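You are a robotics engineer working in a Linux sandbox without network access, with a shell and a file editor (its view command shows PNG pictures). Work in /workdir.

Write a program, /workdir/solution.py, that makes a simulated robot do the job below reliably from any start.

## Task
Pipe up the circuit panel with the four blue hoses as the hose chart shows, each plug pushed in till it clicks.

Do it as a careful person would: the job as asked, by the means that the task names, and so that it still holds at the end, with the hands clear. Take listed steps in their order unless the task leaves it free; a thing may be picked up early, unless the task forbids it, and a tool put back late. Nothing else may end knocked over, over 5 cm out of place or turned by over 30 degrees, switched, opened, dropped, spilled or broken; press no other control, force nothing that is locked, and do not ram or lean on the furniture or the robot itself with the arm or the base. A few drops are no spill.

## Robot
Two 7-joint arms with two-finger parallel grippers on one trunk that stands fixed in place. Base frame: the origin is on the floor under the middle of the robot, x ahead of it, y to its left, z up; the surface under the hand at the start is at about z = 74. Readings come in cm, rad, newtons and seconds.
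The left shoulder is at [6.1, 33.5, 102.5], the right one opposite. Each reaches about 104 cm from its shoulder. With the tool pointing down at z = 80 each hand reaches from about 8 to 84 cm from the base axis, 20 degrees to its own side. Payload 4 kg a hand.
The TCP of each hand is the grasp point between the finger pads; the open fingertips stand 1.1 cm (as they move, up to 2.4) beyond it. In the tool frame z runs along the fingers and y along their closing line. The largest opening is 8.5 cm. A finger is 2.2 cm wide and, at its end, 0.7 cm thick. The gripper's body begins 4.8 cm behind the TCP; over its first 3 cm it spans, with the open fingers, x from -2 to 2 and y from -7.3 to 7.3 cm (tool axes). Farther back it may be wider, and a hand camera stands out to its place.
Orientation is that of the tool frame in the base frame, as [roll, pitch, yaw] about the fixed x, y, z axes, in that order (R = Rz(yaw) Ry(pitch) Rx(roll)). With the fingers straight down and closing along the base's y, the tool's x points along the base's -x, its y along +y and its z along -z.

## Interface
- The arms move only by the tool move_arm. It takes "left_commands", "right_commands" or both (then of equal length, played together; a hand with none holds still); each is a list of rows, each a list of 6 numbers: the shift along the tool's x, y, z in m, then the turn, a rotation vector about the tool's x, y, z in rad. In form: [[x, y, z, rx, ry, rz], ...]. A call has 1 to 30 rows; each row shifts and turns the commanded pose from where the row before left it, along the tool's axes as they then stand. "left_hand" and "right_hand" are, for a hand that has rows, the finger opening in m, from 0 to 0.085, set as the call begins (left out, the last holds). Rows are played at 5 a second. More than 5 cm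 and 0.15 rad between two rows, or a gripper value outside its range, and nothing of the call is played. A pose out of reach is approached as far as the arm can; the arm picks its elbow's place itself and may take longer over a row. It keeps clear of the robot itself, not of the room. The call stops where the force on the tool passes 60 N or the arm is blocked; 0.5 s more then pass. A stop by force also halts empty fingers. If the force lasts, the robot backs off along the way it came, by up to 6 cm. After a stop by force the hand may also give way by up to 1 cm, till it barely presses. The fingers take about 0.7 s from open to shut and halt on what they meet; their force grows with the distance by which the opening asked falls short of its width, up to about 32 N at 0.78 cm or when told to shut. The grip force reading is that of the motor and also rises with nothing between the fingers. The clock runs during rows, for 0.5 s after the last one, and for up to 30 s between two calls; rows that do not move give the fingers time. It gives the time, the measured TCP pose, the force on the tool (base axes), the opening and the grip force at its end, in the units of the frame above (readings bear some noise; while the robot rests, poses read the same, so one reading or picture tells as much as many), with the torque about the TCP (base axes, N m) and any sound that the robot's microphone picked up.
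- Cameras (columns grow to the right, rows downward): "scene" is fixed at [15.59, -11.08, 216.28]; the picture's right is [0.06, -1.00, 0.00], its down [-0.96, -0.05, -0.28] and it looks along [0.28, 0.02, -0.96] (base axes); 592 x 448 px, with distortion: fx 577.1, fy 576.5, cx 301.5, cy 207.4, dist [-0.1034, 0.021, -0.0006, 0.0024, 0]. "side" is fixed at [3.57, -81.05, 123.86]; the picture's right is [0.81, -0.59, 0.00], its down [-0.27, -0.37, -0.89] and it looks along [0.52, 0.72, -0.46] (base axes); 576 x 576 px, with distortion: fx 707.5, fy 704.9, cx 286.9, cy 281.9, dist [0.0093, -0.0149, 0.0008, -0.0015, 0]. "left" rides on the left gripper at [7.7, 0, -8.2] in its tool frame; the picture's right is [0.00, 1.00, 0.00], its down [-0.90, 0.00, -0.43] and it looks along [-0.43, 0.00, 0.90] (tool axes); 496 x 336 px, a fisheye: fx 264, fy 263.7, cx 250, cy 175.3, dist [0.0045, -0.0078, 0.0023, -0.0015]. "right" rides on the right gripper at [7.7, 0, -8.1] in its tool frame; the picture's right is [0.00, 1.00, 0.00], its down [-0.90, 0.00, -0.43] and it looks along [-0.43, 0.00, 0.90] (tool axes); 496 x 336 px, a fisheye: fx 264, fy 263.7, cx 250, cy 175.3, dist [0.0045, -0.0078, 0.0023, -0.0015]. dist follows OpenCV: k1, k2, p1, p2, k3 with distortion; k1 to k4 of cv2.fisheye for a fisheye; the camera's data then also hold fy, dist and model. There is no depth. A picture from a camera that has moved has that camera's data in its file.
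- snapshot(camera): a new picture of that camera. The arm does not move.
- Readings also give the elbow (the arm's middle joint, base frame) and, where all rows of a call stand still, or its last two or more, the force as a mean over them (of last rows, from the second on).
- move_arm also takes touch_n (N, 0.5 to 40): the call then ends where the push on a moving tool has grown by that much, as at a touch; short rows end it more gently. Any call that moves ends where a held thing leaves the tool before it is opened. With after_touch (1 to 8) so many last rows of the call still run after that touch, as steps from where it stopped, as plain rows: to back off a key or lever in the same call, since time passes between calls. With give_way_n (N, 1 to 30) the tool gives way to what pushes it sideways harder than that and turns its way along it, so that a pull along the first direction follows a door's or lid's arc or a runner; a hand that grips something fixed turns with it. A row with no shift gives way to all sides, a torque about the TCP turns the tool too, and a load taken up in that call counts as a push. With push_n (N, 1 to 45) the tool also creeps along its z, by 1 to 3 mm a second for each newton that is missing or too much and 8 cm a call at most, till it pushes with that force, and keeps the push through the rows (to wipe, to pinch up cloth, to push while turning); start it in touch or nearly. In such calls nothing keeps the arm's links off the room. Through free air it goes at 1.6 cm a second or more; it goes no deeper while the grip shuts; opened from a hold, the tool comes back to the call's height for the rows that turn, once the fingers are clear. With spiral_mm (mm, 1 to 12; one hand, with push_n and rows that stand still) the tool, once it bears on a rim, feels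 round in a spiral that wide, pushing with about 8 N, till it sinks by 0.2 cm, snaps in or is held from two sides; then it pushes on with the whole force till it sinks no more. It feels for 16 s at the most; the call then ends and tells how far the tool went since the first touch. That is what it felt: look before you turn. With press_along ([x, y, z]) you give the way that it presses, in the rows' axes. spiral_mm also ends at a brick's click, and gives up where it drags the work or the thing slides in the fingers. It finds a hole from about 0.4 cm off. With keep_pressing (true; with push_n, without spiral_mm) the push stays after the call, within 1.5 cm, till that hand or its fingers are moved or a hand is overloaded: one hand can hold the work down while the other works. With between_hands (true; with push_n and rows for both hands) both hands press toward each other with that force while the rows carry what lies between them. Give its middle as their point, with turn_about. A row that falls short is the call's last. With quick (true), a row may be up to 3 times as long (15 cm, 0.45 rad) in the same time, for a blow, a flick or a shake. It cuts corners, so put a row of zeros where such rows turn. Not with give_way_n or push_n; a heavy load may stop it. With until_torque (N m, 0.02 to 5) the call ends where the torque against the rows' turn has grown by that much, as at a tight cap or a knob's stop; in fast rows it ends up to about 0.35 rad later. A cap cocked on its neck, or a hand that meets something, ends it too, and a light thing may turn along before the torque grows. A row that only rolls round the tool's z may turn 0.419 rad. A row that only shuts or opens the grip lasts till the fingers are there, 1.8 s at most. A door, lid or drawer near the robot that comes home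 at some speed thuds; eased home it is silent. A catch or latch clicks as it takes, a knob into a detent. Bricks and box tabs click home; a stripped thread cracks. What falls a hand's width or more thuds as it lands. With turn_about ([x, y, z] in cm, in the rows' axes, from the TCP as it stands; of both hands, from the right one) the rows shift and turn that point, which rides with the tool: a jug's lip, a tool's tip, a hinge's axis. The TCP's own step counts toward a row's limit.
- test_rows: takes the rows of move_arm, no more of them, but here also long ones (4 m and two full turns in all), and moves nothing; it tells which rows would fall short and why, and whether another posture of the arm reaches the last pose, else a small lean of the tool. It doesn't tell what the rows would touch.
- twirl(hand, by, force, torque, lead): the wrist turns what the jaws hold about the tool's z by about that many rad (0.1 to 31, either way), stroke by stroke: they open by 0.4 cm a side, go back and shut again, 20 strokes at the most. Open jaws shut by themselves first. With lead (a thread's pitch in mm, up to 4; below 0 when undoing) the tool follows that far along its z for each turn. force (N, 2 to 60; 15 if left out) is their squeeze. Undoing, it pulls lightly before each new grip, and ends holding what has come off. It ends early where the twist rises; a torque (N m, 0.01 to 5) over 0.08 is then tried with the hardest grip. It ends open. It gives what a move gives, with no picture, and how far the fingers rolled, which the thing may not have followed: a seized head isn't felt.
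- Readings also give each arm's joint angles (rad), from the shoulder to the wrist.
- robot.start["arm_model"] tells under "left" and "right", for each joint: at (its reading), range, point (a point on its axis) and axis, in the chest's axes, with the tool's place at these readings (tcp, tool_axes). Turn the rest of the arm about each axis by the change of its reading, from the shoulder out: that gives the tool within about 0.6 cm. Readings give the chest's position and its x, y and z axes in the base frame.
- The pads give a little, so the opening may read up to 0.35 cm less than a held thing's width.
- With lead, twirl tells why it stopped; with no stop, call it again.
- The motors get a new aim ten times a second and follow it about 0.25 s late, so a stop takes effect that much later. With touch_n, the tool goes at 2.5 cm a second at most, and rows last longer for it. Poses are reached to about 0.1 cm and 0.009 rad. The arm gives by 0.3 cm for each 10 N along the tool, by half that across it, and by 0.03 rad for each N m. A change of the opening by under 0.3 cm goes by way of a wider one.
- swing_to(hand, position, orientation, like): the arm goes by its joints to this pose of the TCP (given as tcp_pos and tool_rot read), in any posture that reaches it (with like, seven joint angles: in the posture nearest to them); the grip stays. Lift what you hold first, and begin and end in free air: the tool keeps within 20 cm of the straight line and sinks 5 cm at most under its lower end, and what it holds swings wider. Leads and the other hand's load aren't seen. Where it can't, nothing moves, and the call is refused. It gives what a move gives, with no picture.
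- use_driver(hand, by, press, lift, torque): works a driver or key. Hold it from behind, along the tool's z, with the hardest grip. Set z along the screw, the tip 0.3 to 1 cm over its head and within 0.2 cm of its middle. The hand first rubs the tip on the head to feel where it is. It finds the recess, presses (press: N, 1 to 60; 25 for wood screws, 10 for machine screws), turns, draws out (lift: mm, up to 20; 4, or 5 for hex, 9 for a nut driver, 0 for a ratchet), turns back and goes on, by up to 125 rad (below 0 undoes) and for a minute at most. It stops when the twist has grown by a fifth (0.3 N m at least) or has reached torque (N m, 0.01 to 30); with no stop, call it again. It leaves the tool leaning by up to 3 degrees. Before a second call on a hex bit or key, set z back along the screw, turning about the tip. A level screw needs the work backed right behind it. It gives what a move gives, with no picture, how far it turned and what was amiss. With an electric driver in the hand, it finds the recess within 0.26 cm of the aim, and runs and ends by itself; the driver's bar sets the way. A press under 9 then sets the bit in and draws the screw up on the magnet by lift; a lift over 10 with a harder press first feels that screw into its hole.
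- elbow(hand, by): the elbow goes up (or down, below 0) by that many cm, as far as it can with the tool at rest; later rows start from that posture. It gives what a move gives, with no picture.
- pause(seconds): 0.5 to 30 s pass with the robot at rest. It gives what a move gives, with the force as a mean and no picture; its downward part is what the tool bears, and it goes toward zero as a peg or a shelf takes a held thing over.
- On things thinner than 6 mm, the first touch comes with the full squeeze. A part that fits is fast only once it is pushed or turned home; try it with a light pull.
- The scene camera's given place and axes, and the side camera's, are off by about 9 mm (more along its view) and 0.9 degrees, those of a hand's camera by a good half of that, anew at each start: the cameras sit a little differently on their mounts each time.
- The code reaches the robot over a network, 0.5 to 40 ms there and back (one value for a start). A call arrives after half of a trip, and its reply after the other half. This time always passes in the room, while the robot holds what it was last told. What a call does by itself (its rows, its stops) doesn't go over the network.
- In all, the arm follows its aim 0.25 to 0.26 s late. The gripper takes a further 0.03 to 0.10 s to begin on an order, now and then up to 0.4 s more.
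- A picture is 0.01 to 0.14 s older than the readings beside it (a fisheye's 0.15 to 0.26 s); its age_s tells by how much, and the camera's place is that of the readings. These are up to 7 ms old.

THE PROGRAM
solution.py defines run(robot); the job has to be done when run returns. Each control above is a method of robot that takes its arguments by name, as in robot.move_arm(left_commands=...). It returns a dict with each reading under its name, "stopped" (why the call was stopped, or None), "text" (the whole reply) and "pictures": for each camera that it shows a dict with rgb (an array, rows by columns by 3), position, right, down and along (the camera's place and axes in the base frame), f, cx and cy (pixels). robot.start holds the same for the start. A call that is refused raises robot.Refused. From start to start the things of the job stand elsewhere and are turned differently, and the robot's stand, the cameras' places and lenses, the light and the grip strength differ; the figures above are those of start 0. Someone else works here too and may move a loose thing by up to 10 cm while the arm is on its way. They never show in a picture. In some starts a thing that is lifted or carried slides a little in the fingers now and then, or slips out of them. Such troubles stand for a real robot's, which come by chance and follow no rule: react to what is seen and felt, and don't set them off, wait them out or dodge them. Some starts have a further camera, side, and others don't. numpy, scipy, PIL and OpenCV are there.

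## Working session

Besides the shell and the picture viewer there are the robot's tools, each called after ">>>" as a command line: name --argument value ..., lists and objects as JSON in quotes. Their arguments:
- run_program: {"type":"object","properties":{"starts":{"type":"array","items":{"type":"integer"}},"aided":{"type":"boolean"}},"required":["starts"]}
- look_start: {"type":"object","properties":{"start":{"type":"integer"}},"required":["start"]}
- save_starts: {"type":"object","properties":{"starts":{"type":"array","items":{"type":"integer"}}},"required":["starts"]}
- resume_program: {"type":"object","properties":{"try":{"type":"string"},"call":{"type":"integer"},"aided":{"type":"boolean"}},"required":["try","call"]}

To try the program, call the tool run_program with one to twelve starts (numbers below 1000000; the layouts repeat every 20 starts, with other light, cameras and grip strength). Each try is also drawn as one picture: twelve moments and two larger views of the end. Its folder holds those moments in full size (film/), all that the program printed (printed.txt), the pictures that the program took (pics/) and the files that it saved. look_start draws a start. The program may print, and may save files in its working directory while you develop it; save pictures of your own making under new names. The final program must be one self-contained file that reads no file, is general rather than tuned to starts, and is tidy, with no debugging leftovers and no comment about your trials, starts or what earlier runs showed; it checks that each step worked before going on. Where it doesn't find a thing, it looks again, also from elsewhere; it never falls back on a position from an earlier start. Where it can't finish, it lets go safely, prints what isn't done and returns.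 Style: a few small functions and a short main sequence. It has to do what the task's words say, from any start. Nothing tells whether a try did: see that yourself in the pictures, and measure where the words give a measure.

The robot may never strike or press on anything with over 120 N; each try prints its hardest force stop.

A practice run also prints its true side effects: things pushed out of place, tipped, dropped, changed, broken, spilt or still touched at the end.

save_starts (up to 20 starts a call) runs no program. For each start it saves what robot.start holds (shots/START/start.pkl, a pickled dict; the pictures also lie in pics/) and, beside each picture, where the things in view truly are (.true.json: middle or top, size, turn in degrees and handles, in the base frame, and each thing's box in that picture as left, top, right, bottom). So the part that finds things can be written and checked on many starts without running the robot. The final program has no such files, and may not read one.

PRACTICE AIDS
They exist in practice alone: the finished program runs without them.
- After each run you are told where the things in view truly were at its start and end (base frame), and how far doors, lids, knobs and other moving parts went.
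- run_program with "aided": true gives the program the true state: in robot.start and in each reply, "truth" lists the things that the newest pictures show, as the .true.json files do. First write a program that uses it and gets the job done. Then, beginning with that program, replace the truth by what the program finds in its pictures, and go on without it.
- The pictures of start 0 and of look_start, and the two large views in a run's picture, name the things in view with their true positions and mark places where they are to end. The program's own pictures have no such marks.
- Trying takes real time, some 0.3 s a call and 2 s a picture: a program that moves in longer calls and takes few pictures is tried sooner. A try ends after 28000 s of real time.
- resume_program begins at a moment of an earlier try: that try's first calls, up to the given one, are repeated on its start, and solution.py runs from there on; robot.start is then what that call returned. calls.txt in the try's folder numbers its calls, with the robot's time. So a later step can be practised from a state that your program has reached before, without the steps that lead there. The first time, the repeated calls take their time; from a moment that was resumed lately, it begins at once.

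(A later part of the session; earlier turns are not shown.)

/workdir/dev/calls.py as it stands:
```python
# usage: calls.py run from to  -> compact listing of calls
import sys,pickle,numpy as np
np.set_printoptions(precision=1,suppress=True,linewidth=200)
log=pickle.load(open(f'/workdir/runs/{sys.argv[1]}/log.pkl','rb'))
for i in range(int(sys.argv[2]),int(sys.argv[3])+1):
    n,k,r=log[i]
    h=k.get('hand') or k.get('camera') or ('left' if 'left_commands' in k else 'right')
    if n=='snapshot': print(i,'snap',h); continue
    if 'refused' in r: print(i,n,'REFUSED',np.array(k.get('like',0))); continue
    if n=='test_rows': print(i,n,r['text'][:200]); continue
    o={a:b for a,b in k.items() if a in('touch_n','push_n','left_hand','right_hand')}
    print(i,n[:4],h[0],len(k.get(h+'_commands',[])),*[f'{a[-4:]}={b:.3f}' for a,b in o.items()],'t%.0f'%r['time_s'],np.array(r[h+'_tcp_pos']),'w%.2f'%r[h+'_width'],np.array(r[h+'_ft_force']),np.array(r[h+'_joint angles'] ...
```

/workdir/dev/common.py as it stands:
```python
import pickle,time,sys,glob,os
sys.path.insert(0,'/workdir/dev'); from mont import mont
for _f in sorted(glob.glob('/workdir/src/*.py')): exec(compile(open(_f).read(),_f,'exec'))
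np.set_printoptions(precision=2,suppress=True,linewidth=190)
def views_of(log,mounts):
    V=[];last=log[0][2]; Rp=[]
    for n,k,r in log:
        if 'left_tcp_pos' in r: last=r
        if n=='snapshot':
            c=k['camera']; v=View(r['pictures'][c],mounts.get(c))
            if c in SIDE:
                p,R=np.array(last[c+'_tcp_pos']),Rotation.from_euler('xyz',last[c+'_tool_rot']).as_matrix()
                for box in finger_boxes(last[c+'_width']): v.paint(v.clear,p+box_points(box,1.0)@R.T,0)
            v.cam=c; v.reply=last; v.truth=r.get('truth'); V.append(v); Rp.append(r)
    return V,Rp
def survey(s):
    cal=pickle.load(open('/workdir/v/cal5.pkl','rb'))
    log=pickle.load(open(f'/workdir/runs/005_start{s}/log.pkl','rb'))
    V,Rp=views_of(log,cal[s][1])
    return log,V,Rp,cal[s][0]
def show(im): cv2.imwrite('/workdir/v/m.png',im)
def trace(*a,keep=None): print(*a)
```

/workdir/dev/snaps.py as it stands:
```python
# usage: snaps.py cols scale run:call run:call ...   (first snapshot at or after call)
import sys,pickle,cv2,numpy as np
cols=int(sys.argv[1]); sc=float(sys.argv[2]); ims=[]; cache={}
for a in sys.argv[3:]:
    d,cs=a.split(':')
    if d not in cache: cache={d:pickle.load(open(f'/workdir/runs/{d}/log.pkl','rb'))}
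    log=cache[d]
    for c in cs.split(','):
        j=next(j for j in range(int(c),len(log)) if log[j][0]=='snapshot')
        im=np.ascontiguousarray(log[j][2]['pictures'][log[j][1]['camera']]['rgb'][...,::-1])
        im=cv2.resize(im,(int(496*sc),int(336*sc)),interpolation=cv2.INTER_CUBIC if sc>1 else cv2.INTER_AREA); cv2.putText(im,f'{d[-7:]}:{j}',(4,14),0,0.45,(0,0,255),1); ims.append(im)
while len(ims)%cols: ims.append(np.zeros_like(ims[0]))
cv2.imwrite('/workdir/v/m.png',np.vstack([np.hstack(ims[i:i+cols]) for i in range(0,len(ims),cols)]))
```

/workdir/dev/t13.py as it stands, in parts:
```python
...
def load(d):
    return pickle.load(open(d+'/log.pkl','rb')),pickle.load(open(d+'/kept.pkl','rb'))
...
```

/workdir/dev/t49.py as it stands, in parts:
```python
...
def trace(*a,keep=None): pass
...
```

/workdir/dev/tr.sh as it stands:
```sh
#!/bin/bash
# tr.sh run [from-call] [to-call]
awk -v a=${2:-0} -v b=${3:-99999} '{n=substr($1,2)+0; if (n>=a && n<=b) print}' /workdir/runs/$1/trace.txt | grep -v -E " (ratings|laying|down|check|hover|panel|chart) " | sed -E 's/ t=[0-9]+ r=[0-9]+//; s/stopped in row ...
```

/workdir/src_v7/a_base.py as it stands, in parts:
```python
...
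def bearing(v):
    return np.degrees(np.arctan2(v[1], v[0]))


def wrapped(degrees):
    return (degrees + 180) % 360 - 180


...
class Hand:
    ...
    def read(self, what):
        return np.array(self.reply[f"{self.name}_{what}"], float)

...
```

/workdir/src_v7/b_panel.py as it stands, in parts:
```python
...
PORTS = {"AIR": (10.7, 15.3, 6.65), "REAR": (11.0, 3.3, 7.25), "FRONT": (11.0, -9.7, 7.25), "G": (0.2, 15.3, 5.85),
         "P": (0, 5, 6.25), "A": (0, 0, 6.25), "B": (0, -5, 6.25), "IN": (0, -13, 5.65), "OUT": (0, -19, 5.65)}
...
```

```bash
cd /workdir && W=150 dev/tr.sh 027_start68 25 600 | grep -v "width\|held\|REFUSED"
```

```text
#31 survey right 0 [5,-33,181,0]0 [5,-29,182,0]0 [-8,-37,177,0]2 [-9,-42,176,0]2 [-1,30,193,0]4
#33 lift 6.27 [ 5.5 -33.42 0.65 181.43 0. ] 22
#42 lay B [ 9.6 -34.48 0.65 288. 0. ] 6.18 300.0 top 240 [-1.3 0.16 -0.87 1.21 -0.55 1.73 1.36]
#49 pushed [-0.08 -0.03 -0.48] ['heard: snap'] 4.2
#61 survey right 1 [5,-32,286,0]B [-8,-37,177,0]1 [-9,-42,176,0]1 [-1,30,193,0]3
#63 second right 2.55 300.0 22 [0.57 0.24 0.11 1.81 0.25 1.15 1.28]
#75 pushed [ 0.03 -0.13 -0.75] [] 17.7
#86 pushed [ 0.1 -0.28 -2.01] [] 8.9
#88 TROUBLE the plug was lost or caught on the way
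#97 survey right 1 [-9,-22,-10,0]B [-8,-37,176,0]1 [-8,-42,176,0]1 [-1,30,194,0]3 [0,25,195,0]3 [4,36,196,0]5 [2,41,193,0]5
#100 lay out left 1.64 [ -9.22 -21.69 0.65 -10. 0. ] [ -3.01 -33.84 0.65 224. 0. ] True
#118 survey right 1 [-8,-37,176,0]0 [-1,-31,345,0]B [-9,-42,176,0]0 [-1,30,194,0]3
#121 lay out left 1.43 [ -1.32 -31.38 0.65 344.87 0. ] [ -2.7 -30.86 0.65 304. 0. ] True
#139 survey right 1 [-3,-31,335,0]B [-8,-37,176,0]1 [-8,-42,176,0]1 [-1,30,193,0]3
#142 lay out left 1.78 [ -2.85 -30.97 0.65 334.91 0. ] [-10.85 -31.89 0.65 248. 0. ] True
#160 survey right 1 [-8,-37,177,0]0 [-9,-42,176,0]0 [-11,-32,300,0]B [-1,30,194,0]3 [3,36,193,0]4 [0,25,194,0]3
#163 lay out left 2.04 [-10.8 -31.76 0.65 299.94 0. ] [ -7. -33.14 0.65 216. 0. ] True
#181 survey right 1 [-8,-37,176,0]0 [-6,-32,322,0]B [-9,-42,176,0]0 [-1,30,195,0]3 [3,36,197,0]3
#184 lay out left 2.56 [ -5.53 -31.74 0.65 321.72 0. ] [ -2.7 -30.86 0.65 224. 0. ] True
#202 survey right 1 [-2,-29,337,0]B [-8,-37,176,0]1 [-9,-42,175,0]1 [-1,30,191,0]3
#205 lay out left 2.69 [ -2.08 -29.23 0.65 337.03 0. ] [ 1.03 -33.98 0.65 232. 0. ] True
#213 > move_arm the force on the tool changed by as much as was asked
#223 survey right 1 [2,-33,324,0]B [-8,-37,176,0]1 [-9,-42,176,0]1 [-1,30,193,0]3
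#225 lay out right 2.87 [ 2. -32.83 0.65 323.56 0. ] [ 11.42 -28.37 0.65 296. 0. ] True
#242 survey right 1 [12,-28,319,0]B [-8,-37,177,0]1 [-9,-42,177,0]1 [-1,30,192,0]3 [0,25,194,0]3 [3,36,191,0]5
#244 second right 6.34 300.0 22 [1.01 0.35 0.72 1.75 0. 1. 2.09]
#256 pushed [-0. 0.03 -0.43] ['heard: snap'] 4.2
#268 survey right 2 [-8,-37,177,0]0 [-9,-42,176,0]0 [-1,30,195,0]2 [3,36,192,0]2
#270 lift 7.05 [ -8.5 -42.15 0.65 176.08 0. ] 38
#279 lay FRONT [ 8.11 -37.51 0.65 264. 0. ] 4.27 120.0 top 120 [ 1.08 0.13 0.71 1.05 0.31 1.91 -1.3 ]
#286 pushed [-0.07 0.03 -1.04] ['heard: snap'] 5.0
#298 survey right 3 [9,-38,241,0]FRONT
#300 second right 3.48 270.0 22 [-0.08 0.46 -0.46 1.55 0.37 1.4 0.6 ]
#312 pushed [-0.07 0.01 -0.53] ['heard: snap'] 5.0
#325 survey left 4 [0,25,195,0]0 [-1,30,195,0]0 [3,36,195,0]2 [2,41,195,0]2
#327 lift 5.31 [ -0.91 29.85 0.65 195.12 0. ] 38
#336 lay REAR [12.07 34.32 0.65 88. 0. ] 3.89 225.0 top 225 [ 0.13 0.02 0.12 1.15 0.27 1.69 -0.73]
#343 pushed [ 0.44 0.46 -0.38] [] 6.7
#346 TROUBLE the plug has turned too far in the fingers
#347 put back [ -2.06 26.81 0.65 208. 0. ]
#358 survey left 4 [3,36,194,0]0 [13,39,60,0]1 [2,41,195,0]0 [7,31,259,0]1
#360 lift 6.61 [ 2.19 40.8 0.65 195.12 0. ] 38
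#369 lay REAR [11.97 31.32 0.65 88. 0. ] 7.94 255.0 top 255 [ 0.77 0.32 0.97 0.88 0.09 1.91 -1.11]
#376 pushed [-0.05 -0.22 -1.03] [] 6.4
#380 turned -15
#387 pushed [-0. -0.09 -1.14] [] 3.8
#391 turned -15
#398 pushed [-0.12 -0.36 -2.15] [] 7.4
#399 TROUBLE the plug does not click
#408 survey left 4 [16,34,67,0]0 [7,31,267,0]1 [12,41,55,0]1
#410 lay out left 8.48 [ 3.44 34.5 0.55 4.64 0. ] [ -0.63 41.76 0.65 128. 0. ] False
#426 survey left 4 [13,37,343,0]0 [16,34,69,0]1 [-1,48,44,-28]0 [11,4,158,-87]1
#428 lay out left 8.14 [ 13.2 36.99 0.65 342.92 0. ] [ 3.84 26.09 0.65 288. 0. ] True
#432 TROUBLE something lies under the fingers
#441 survey left 4 [13,37,343,0]0 [16,34,68,0]1 [-1,48,45,-29]0 [11,4,208,-80]1
#443 lay out left 6.36 [16.03 33.62 0.65 68.36 0. ] [ 7.97 32.44 0.65 112. 0. ] True
#460 survey left 4 [8,33,113,0]0 [13,37,343,0]1 [-1,48,45,-27]1 [11,4,210,-81]0
#462 lift 4.89 [ 7.91 32.53 0.65 113.13 0. ] 22
#471 lay REAR [ 7.75 34.17 0.65 96. 0. ] 8.78 75.0 top 135 [-1.79 0.34 -1.23 1.13 -0.34 1.75 1.29]
#478 pushed [ 0.01 -0.01 -0.48] ['heard: snap'] 4.3
#490 survey left 5 [13,37,343,0]0 [2,47,135,-29]0 [7,30,126,0]REAR
#492 second left 1.9 90.0 38 [-0.65 0.68 -1.22 1.6 0.72 1.58 0.28]
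#504 pushed [-0.04 0.1 -0.8 ] ['heard: snap'] 5.0
#516 survey left 6 [13,37,343,0]0 [2,48,134,-29]0
#518 lift 8.18 [ 2.37 47.51 1.03 134.48 -28.98] 30
#527 lay AIR [11.52 40.32 0.65 88. 0. ] 5.81 105.0 top 165 [-1.9 0.29 -1.49 1.15 -0.06 1.56 0.72]
#534 pushed [-0.05 0.14 -0.41] ['heard: snap'] 4.4
#546 survey left 7 [8,41,80,0]AIR
#548 second left 2.47 75.0 38 [-0.85 0.4 -0.92 1.78 0.63 1.16 1.45]
#560 pushed [ 0.07 0.01 -0.95] ['heard: snap'] 4.6
#572 survey left 8
```

```bash
cd /workdir && grep -E "^#(6[3-9]|7[0-9]|8[0-8]) " runs/027_start68/trace.txt | awk '{$2="";$3="";print}' | cut -c1-110; python dev/calls.py 027_start68 72 88 | cut -c1-220; python dev/snaps.py 3 1.0 027_start68:72,78,340,346,373,390
```

```text
#63   second right 2.55 300.0 22 [0.57 0.24 0.11 1.81 0.25 1.15 1.28]
#65   check [-0.06 0.12 0. -0.52 0. ] 1.14
#67   down [0.21 0.07 0.24] [ 1.4 0.2 -0.1]
#68   width 1.23 0.4
#69   width 1.23 12.2
#72   held -0.19 -0.79 0.9 1.23
#75   pushed [ 0.03 -0.13 -0.75] [] 17.7
#78   held -0.72 0.03 0.8 1.23
#86   pushed [ 0.1 -0.28 -2.01] [] 8.9
#88   TROUBLE the plug was lost or caught on the way
72 snap right
73 test_rows every row is in reach
74 move r 5 ch_n=10.000 t204 [38.5 -6.8 83.6] w1.23 [ 0.  -0.7 -0.6]   
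75 move r 2 sh_n=20.000 t222 [38.3 -6.8 81.1] w1.23 [ 2.  -0.5  8.3]   
76 move r 3 t223 [38.2 -6.9 82.8] w1.23 [-0.3 -0.5  0.5]   
77 move r 2 t224 [38.4 -6.7 85.6] w1.23 [-0.5 -0.2 -0.2]   
78 snap right
79 test_rows every row is in reach
80 move r 6 ch_n=10.000 t226 [38.5 -7.2 83.3] w1.23 [0.4 0.8 0.1]   
81 move r 1 ch_n=3.000 t226 [38.6 -7.2 83. ] w1.23 [-0.2  0.2  0.3]   
82 move r 8 ch_n=4.000 t228 [38.5 -7.2 83. ] w1.23 [-0.4  0.6  0.1]   
83 move r 8 ch_n=4.000 t230 [38.5 -7.  83. ] w1.23 [0.4 0.2 0.4]   
84 move r 8 ch_n=4.000 t233 [38.6 -7.3 83.1] w1.23 [-0.6  0.7 -0.4]   
85 move r 8 ch_n=4.000 t235 [38.5 -7.2 83. ] w1.23 [0.  0.6 0.1]   
86 move r 2 sh_n=20.000 t244 [38.6 -7.5 79.8] w0.56 [ 0.9 -1.7  0.3]  d from two sides; the commanded pose is now the measured one 
87 move r 3 t245 [38.6 -7.3 81.9] w0.56 [-0.6 -0.5 -0.1]   
88 move r 3 t246 [38.5 -7.2 85.5] w0.57 [-0.3  0.5  0.8]   
```

View /workdir/v/m.png

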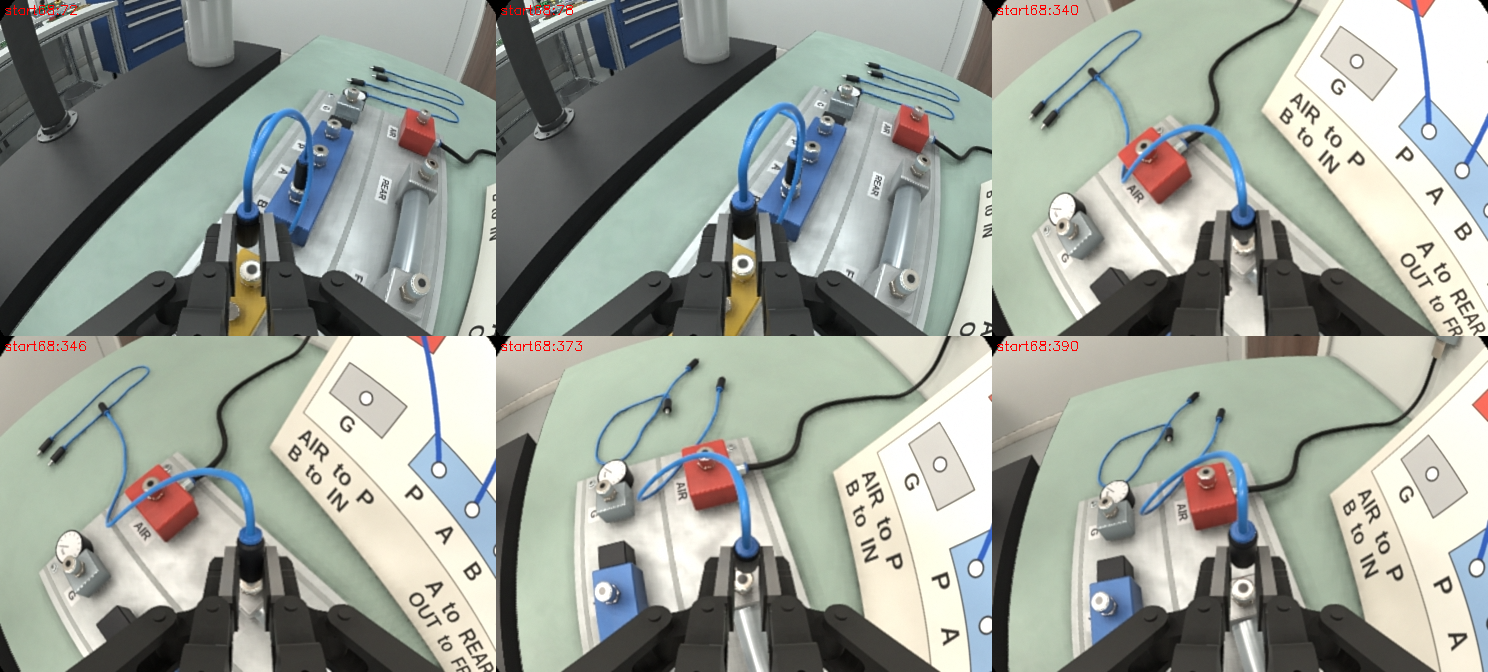

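```bash
cd /workdir; cat > dev/t53.py <<'E'
import pickle,glob,sys,re,numpy as np
from scipy.spatial.transform import Rotation
rows=[]
for d in sorted(sum([glob.glob('/workdir/runs/'+g) for g in sys.argv[1:]],[])):
    try: log=pickle.load(open(d+'/log.pkl','rb'))
    except Exception: continue
    T=open(d+'/trace.txt').read().splitlines()
    out=[]
    for i,(n,k,r) in enumerate(log):
        if 'spiral_mm' in k:
            h='left' if 'left_commands' in k else 'right'
            prev=log[i-1][2]
            first=len(log[i-1][1].get(h+'_commands',[]))!=8 or log[i-1][1].get('touch_n')!=4
            held=[l for l in T if ' held ' in l and int(l.split()[0][1:])<i and '>' not in l][-1].split()[4:]
            pushed=[l for l in T if l.startswith(f'#{i} ') and 'pushed' in l][0]
            dz=[float(x) for x in re.findall(r'-?\d+\.?\d*',pushed.split('pushed')[1].split(']')[0])]
            slant=np.degrees(np.arcsin(k['press_along'][2]))
            rows.append((d[-11:],i,h,first,prev[h+'_grip_force'],prev[h+'_width'],float(held[0]),float(held[1]),slant,*dz,r['time_s']-prev['time_s'],'snap' in r['text']))
pickle.dump(rows,open('/workdir/dev/pushes.pkl','wb'))
by={}
for r in rows: by.setdefault(r[0],[]).append(r)
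for k,v in by.items(): print(k,'grip %.0f..%.0f'%(min(r[4] for r in v),max(r[4] for r in v)),'dz',' '.join('%.1f%s'%(r[11],'' if r[13] else '!') for r in v))
E
python dev/t53.py '019*' '027*'
```

```text
019_start42 grip 31..38 dz -0.3 -0.2 -0.2 -0.2 -0.5 -0.3 -0.3 -0.1
019_start43 grip 23..33 dz -0.9 -0.1 -0.5 -0.2 -0.2 -0.3 -0.2 -0.3
019_start44 grip 27..42 dz 0.1 0.0 -0.1 -0.3 -0.2 -0.0 -0.3 -0.2
019_start45 grip 15..22 dz -0.9 -0.5 -0.8 -0.4 -0.5 -0.7 -0.7 -0.2
019_start46 grip 19..26 dz -0.2 -0.1 0.0 -0.1 -0.3 -0.3 -0.4 -0.1
019_start50 grip 27..34 dz -0.2 -0.1 -0.5 -0.4 0.2 0.1 -0.0 0.1
019_start55 grip 22..31 dz -0.2 -0.3 -0.2 -0.3 -0.0 -0.1 -0.1 -0.1
019_start58 grip 19..22 dz -0.5 -1.0 -0.8 -0.4 -0.8 -0.4 -0.7 -0.9
019_start72 grip 19..23 dz -0.6 -0.2 -0.7 -0.2 -0.0 0.1 -0.4 -0.4
019_start74 grip 28..32 dz -0.2 -0.5 -0.4 -0.0 -0.4 -0.1 -0.2 0.2
019_start76 grip 20..28 dz -0.6 -0.3 -1.0 -0.8 -0.2 -0.2! -0.2 -0.3 -0.5
019_start99 grip 29..35 dz -0.1 -0.1 -0.1 -0.3 -0.2 -0.3 -0.4 -0.2
027_start60 grip 14..20 dz -0.7 -0.4 -0.8 -0.8 -0.5! -1.2 -0.7 -0.8 -0.6
027_start61 grip 13..20 dz -0.8 -0.8 -0.9 -0.9 -0.6 -0.5! -1.1! -1.1! -0.6 -0.8 -0.7
027_start67 grip 15..18 dz -0.8 -0.6 -0.9 -0.6 -0.9 -0.1 -1.1 -0.2
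027_start68 grip 12..18 dz -0.5 -0.8! -2.0! -0.4 -1.0 -0.5 -0.4! -1.0! -1.1! -2.1! -0.5 -0.8 -0.4 -0.9
027_start69 grip 27..32 dz -0.2 -0.4 -0.2 -0.1 -0.5 -0.2 -0.2 -0.4
027_start71 grip 19..23 dz -0.9 -0.1 -0.8 -0.2 -0.3 -0.2 -0.3 -0.1
027_start73 grip 22..31 dz -0.0 -0.1 0.0 -0.6 -0.1 0.0 -0.2 -0.0
027_start77 grip 22..26 dz -0.5 -0.0 -0.1 -0.0 -0.5 -0.4 -0.6 -0.3
027_start90 grip 25..36 dz 0.1! -0.3 0.1 -0.0 -0.9 -0.5 -0.4 -0.5 -0.3
027_start92 grip 29..38 dz -0.1 -0.0 -0.0 -0.0 -0.3 -0.1! -0.5 0.0 0.1
027_start94 grip 21..26 dz -0.9 -0.1 -0.1 -0.2 -0.5 -0.2 -0.8 -0.1
027_start96 grip 16..20 dz -0.5 -0.9 -1.1 -0.4 -0.9 -0.3 -1.1 -0.1
```

```bash
cd /workdir && grep -E "width" runs/027_start68/trace.txt | awk '{print $1,$5,$6}' | tr '\n' ';' | cut -c1-900; python - <<'E'
import pickle
log=pickle.load(open('/workdir/runs/027_start68/log.pkl','rb'))
calls=[(i,log[i][1]) for i in (70,71,74,75)]
open('/workdir/solution.py','w').write(f'''
CALLS={calls!r}
def show(tag,r): print(tag,r['right_tcp_pos'],r['right_width'],r['right_grip_force'],r['right_ft_force'],[l for l in r['text'].splitlines() if 'heard' in l or 'touch' in l])
def run(robot):
    show('half',robot.move_arm(right_commands=[[0]*6],right_hand=0.005))
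    show('half',robot.move_arm(right_commands=[[0]*6]))
    robot.snapshot(camera='right')
    show('shut',robot.move_arm(right_commands=[[0]*6],right_hand=0.0))
    show('shut',robot.move_arm(right_commands=[[0]*6]))
    robot.snapshot(camera='right')
    for i,k in CALLS:
        show(i,robot.move_arm(**k))
        if i>70: robot.snapshot(camera='right')
''')
E
```

```text
#38 1.27 2.6;#39 1.27 17.9;#68 1.23 0.4;#69 1.23 12.2;#105 1.25 0.6;#106 1.19 12.6;#126 1.27 0.1;#127 1.27 12.1;#147 1.28 0.6;#148 1.28 17.0;#168 1.18 0.6;#169 1.18 12.5;#189 1.28 0.2;#190 1.21 13.9;#210 1.29 2.4;#211 1.29 14.4;#230 1.24 0.5;#231 1.24 15.0;#249 1.26 1.6;#250 1.2 13.5;#275 1.3 1.9;#276 1.3 17.1;#305 1.23 0.0;#306 1.19 12.5;#332 1.27 2.6;#333 1.27 14.6;#365 1.29 2.5;#366 1.29 17.3;#414 1.21 0.1;#415 0.24 20.7;#448 1.22 0.0;#449 1.21 13.6;#467 1.18 0.1;#468 1.18 12.4;#497 1.28 1.9;#498 1.28 17.5;#523 1.25 0.1;#524 1.2 12.1;#553 1.18 0.2;#554 1.18 12.4;
```

>>> resume_program --try "027_start68" --call 68

```text
start 68: the program ran to its end; ended at 211 s after 13 calls; force stops 0; side effects: hose a is still touched; picture: runs/028_start68/film.png
truly, at the start (base frame, cm): air hose middle [52.1, 49.9, 74.3]; hose plug middle [38.9, 49.0, 74.6], turned -75.0 degrees; hose plug middle [40.2, 44.3, 74.6], turned -75.0 degrees; air hose middle [48.9, 38.9, 74.3]; hose plug middle [35.8, 38.0, 74.6], turned -75.0 degrees; hose plug middle [37.1, 33.3, 74.6], turned -75.0 degrees; air hose middle [54.9, -23.2, 74.3]; hose plug middle [42.0, -20.4, 74.6], turned -88.0 degrees; hose plug middle [42.1, -25.2, 74.6], turned -88.0 degrees; air hose middle [41.1, -32.4, 74.3]; hose plug middle [28.3, -29.1, 74.6], turned -94.0 degrees; hose plug middle [28.0, -33.9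, 74.6], turned -94.0 degrees; hose chart middle [67.1, -0.5, 87.3], turned -101.0 degrees
truly, at the end (base frame, cm): air hose middle [52.1, 49.9, 74.3]; hose plug middle [38.9, 49.0, 74.6], turned -75.0 degrees; hose plug middle [40.2, 44.3, 74.6], turned -75.0 degrees; air hose middle [48.9, 38.9, 74.3]; hose plug middle [35.8, 38.0, 74.6], turned -75.0 degrees; hose plug middle [37.1, 33.3, 74.6], turned -75.0 degrees; air hose middle [35.6, 2.1, 81.8]; hose plug middle [37.1, -4.8, 80.4], turned -168.0 degrees; hose plug middle [37.1, 3.2, 81.1], turned 24.0 degrees; air hose middle [41.1, -32.3, 74.3]; hose plug middle [28.3, -29.1, 74.6], turned -94.0 degrees; hose plug middle [28.0, -33.9, 74.6], turned -94.0 degrees; hose chart middle [67.1, -0.5, 87.3], turned -101.0 degrees
half [42.06, -22.7, 76.92] 1.22 12.6 [0.8, 0.0, 0.2] []
half [42.06, -22.7, 76.92] 1.22 12.7 [-0.2, 0.7, 0.1] []
shut [42.06, -22.7, 76.92] 1.22 21.5 [0.8, -0.7, -0.5] []
shut [42.06, -22.7, 76.92] 1.22 20.4 [0.2, -0.2, -0.5] []
70 [38.13, -6.71, 93.9] 1.22 20.6 [0.4, -0.3, -0.8] []
71 [38.14, -6.49, 85.61] 1.22 21.0 [-0.8, -0.3, -0.3] []
74 [38.62, -6.68, 83.59] 1.22 20.3 [0.0, -0.4, -0.3] []
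75 [38.33, -6.68, 81.32] 1.2 20.7 [0.5, -0.9, 1.6] ['the right tool went since the first touch: [-0.06, 0.0, -1.17]', 'heard: snap']
```

```bash
cd /workdir; python dev/snaps.py 3 1.0 027_start68:97,118,139,160,202,242
```

```text
(no output)
```

View /workdir/v/m.png

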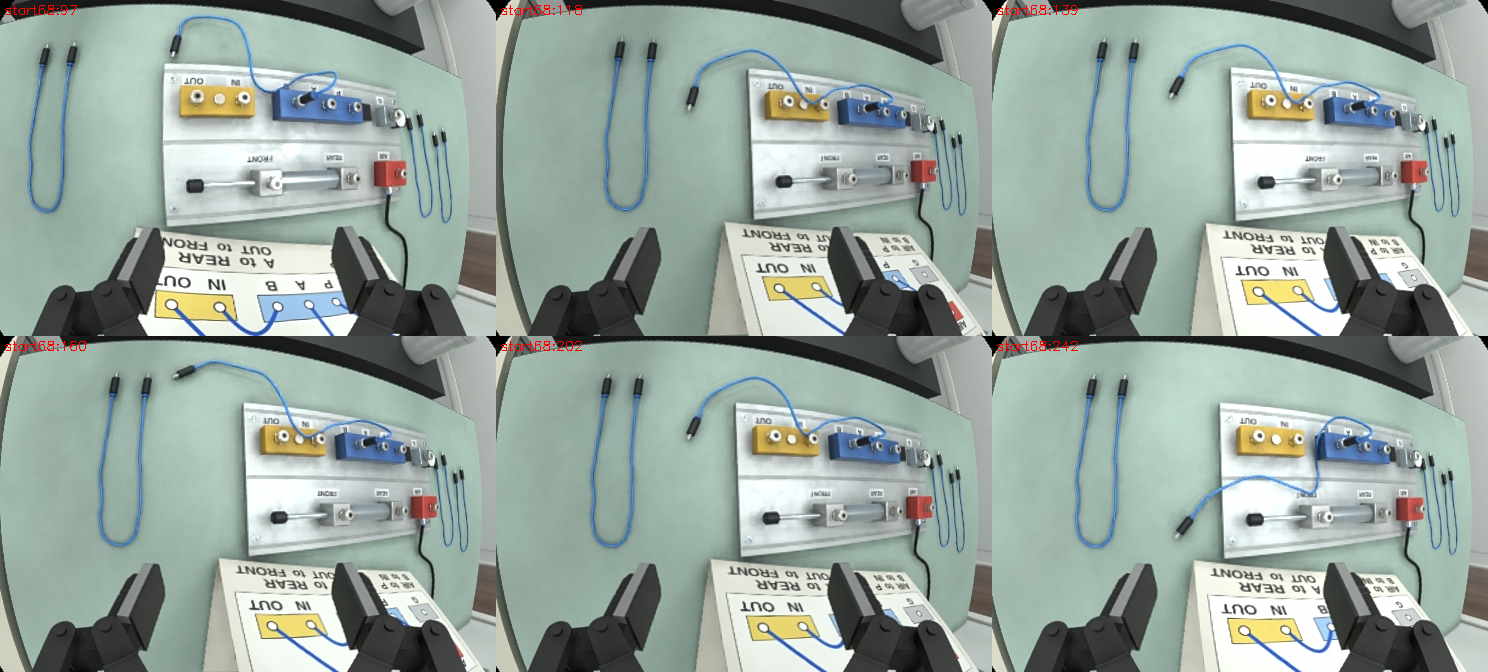

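```bash
cd /workdir && cat > dev/t54.py <<'E'
exec(open('/workdir/dev/common.py').read())
import re,glob
def nums(s): return [float(x) for x in re.findall(r'-?\d+\.?\d*',s)]
rows=[]
for d in sorted(glob.glob('/workdir/runs/0[12]*')):
    try: L=open(d+'/trace.txt').read().splitlines()
    except: continue
    for i,l in enumerate(L):
        m=re.search(r'#(\d+).* lay out (\w+) ([\d.]+) \[(.*?)\] \[(.*?)\] True',l)
        if not m: continue
        rest=L[i+1:]; j=next((j for j,x in enumerate(rest) if ' survey ' in x),None)
        if j is None or any('TROUBLE' in x for x in rest[:j]): continue
        f=re.findall(r'\[([-\d, ]+)\]([A-Z]+)',rest[j])
        if not f or len(nums(f[0][0]))<4: continue
        got,port=nums(f[0][0]),f[0][1]; goal=nums(m[5]); was=nums(m[4]); a=np.array(PORTS[port][:2])
        rad=bearing(np.array(goal[:2])-a)
        nxt=next((x.split()[3] for x in rest[j+1:] if re.search(' (second|lay out|TROUBLE|survey|lift) ',x)),'')
        rows.append((round(np.linalg.norm(goal[:2]-a)),round(wrapped(was[3]-bearing(np.array(was[:2])-a))),round(wrapped(goal[3]-rad)),round(wrapped(got[2]-rad)),port,nxt,d[-11:]))
for r in sorted(rows): print(*r)
E
echo reach skew_before skew_goal skew_after; python dev/t54.py
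```

```text
reach skew_before skew_goal skew_after
15 -69 38 36 OUT survey 011_start59
18 62 19 -5 OUT second 011_start59
26 -92 0 -66 IN lay 011_start31
26 -78 0 143 IN lay 011_start31
26 -68 0 -78 IN lay 011_start31
26 -38 -40 -35 REAR second 019_start74
26 -20 0 -12 IN second 027_start77
26 -19 40 -4 REAR lay 011_start28
26 -8 40 14 REAR lay 012_start41
26 -4 40 -9 REAR lay 011_start28
26 1 0 2 AIR second 012_start51
26 20 0 10 IN second 011_start37
26 46 0 0 IN second 027_start67
26 48 0 -1 IN second 012_start47
26 49 0 23 B second 027_start68
26 59 0 48 IN lay 027_start67
26 62 0 50 IN lay 012_start47
26 63 -40 73 B lay 027_start68
26 65 0 16 IN second 011_start27
26 65 0 77 IN lay 011_start27
26 67 0 74 IN second 011_start27
26 70 0 67 IN lay 011_start27
26 78 40 71 B lay 027_start68
26 108 -40 -43 B lay 011_start59
27 -4 0 21 OUT lay 010_start38
27 24 0 12 AIR second 010_start23
27 26 0 18 AIR second 010_start25
29 -50 40 -35 REAR lay 011_start28
29 -35 40 6 REAR lay 011_start28
29 -35 40 14 REAR second 011_start29
29 -34 40 -36 REAR lay 011_start28
29 -21 40 -20 REAR lay 011_start28
29 -15 -40 -39 REAR lay 011_start28
29 -8 40 -13 REAR lay 011_start28
29 -6 40 -3 REAR TROUBLE 011_start28
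29 -2 40 -5 REAR lay 011_start28
29 -2 40 -2 REAR lay 011_start28
29 -1 40 -2 REAR lay 011_start28
29 1 0 66 IN lay 011_start27
29 13 -40 -38 REAR second 012_start41
29 14 0 1 IN second 011_start28
29 31 -40 -39 B second 027_start71
29 52 -40 66 B lay 027_start68
29 71 0 52 B lay 027_start68
29 72 -40 52 B lay 027_start68
29 109 -40 81 B lay 027_start68
31 49 0 73 FRONT lay 010_start39
31 72 0 62 FRONT second 010_start39
40 50 3 46 B survey 011_start59
```

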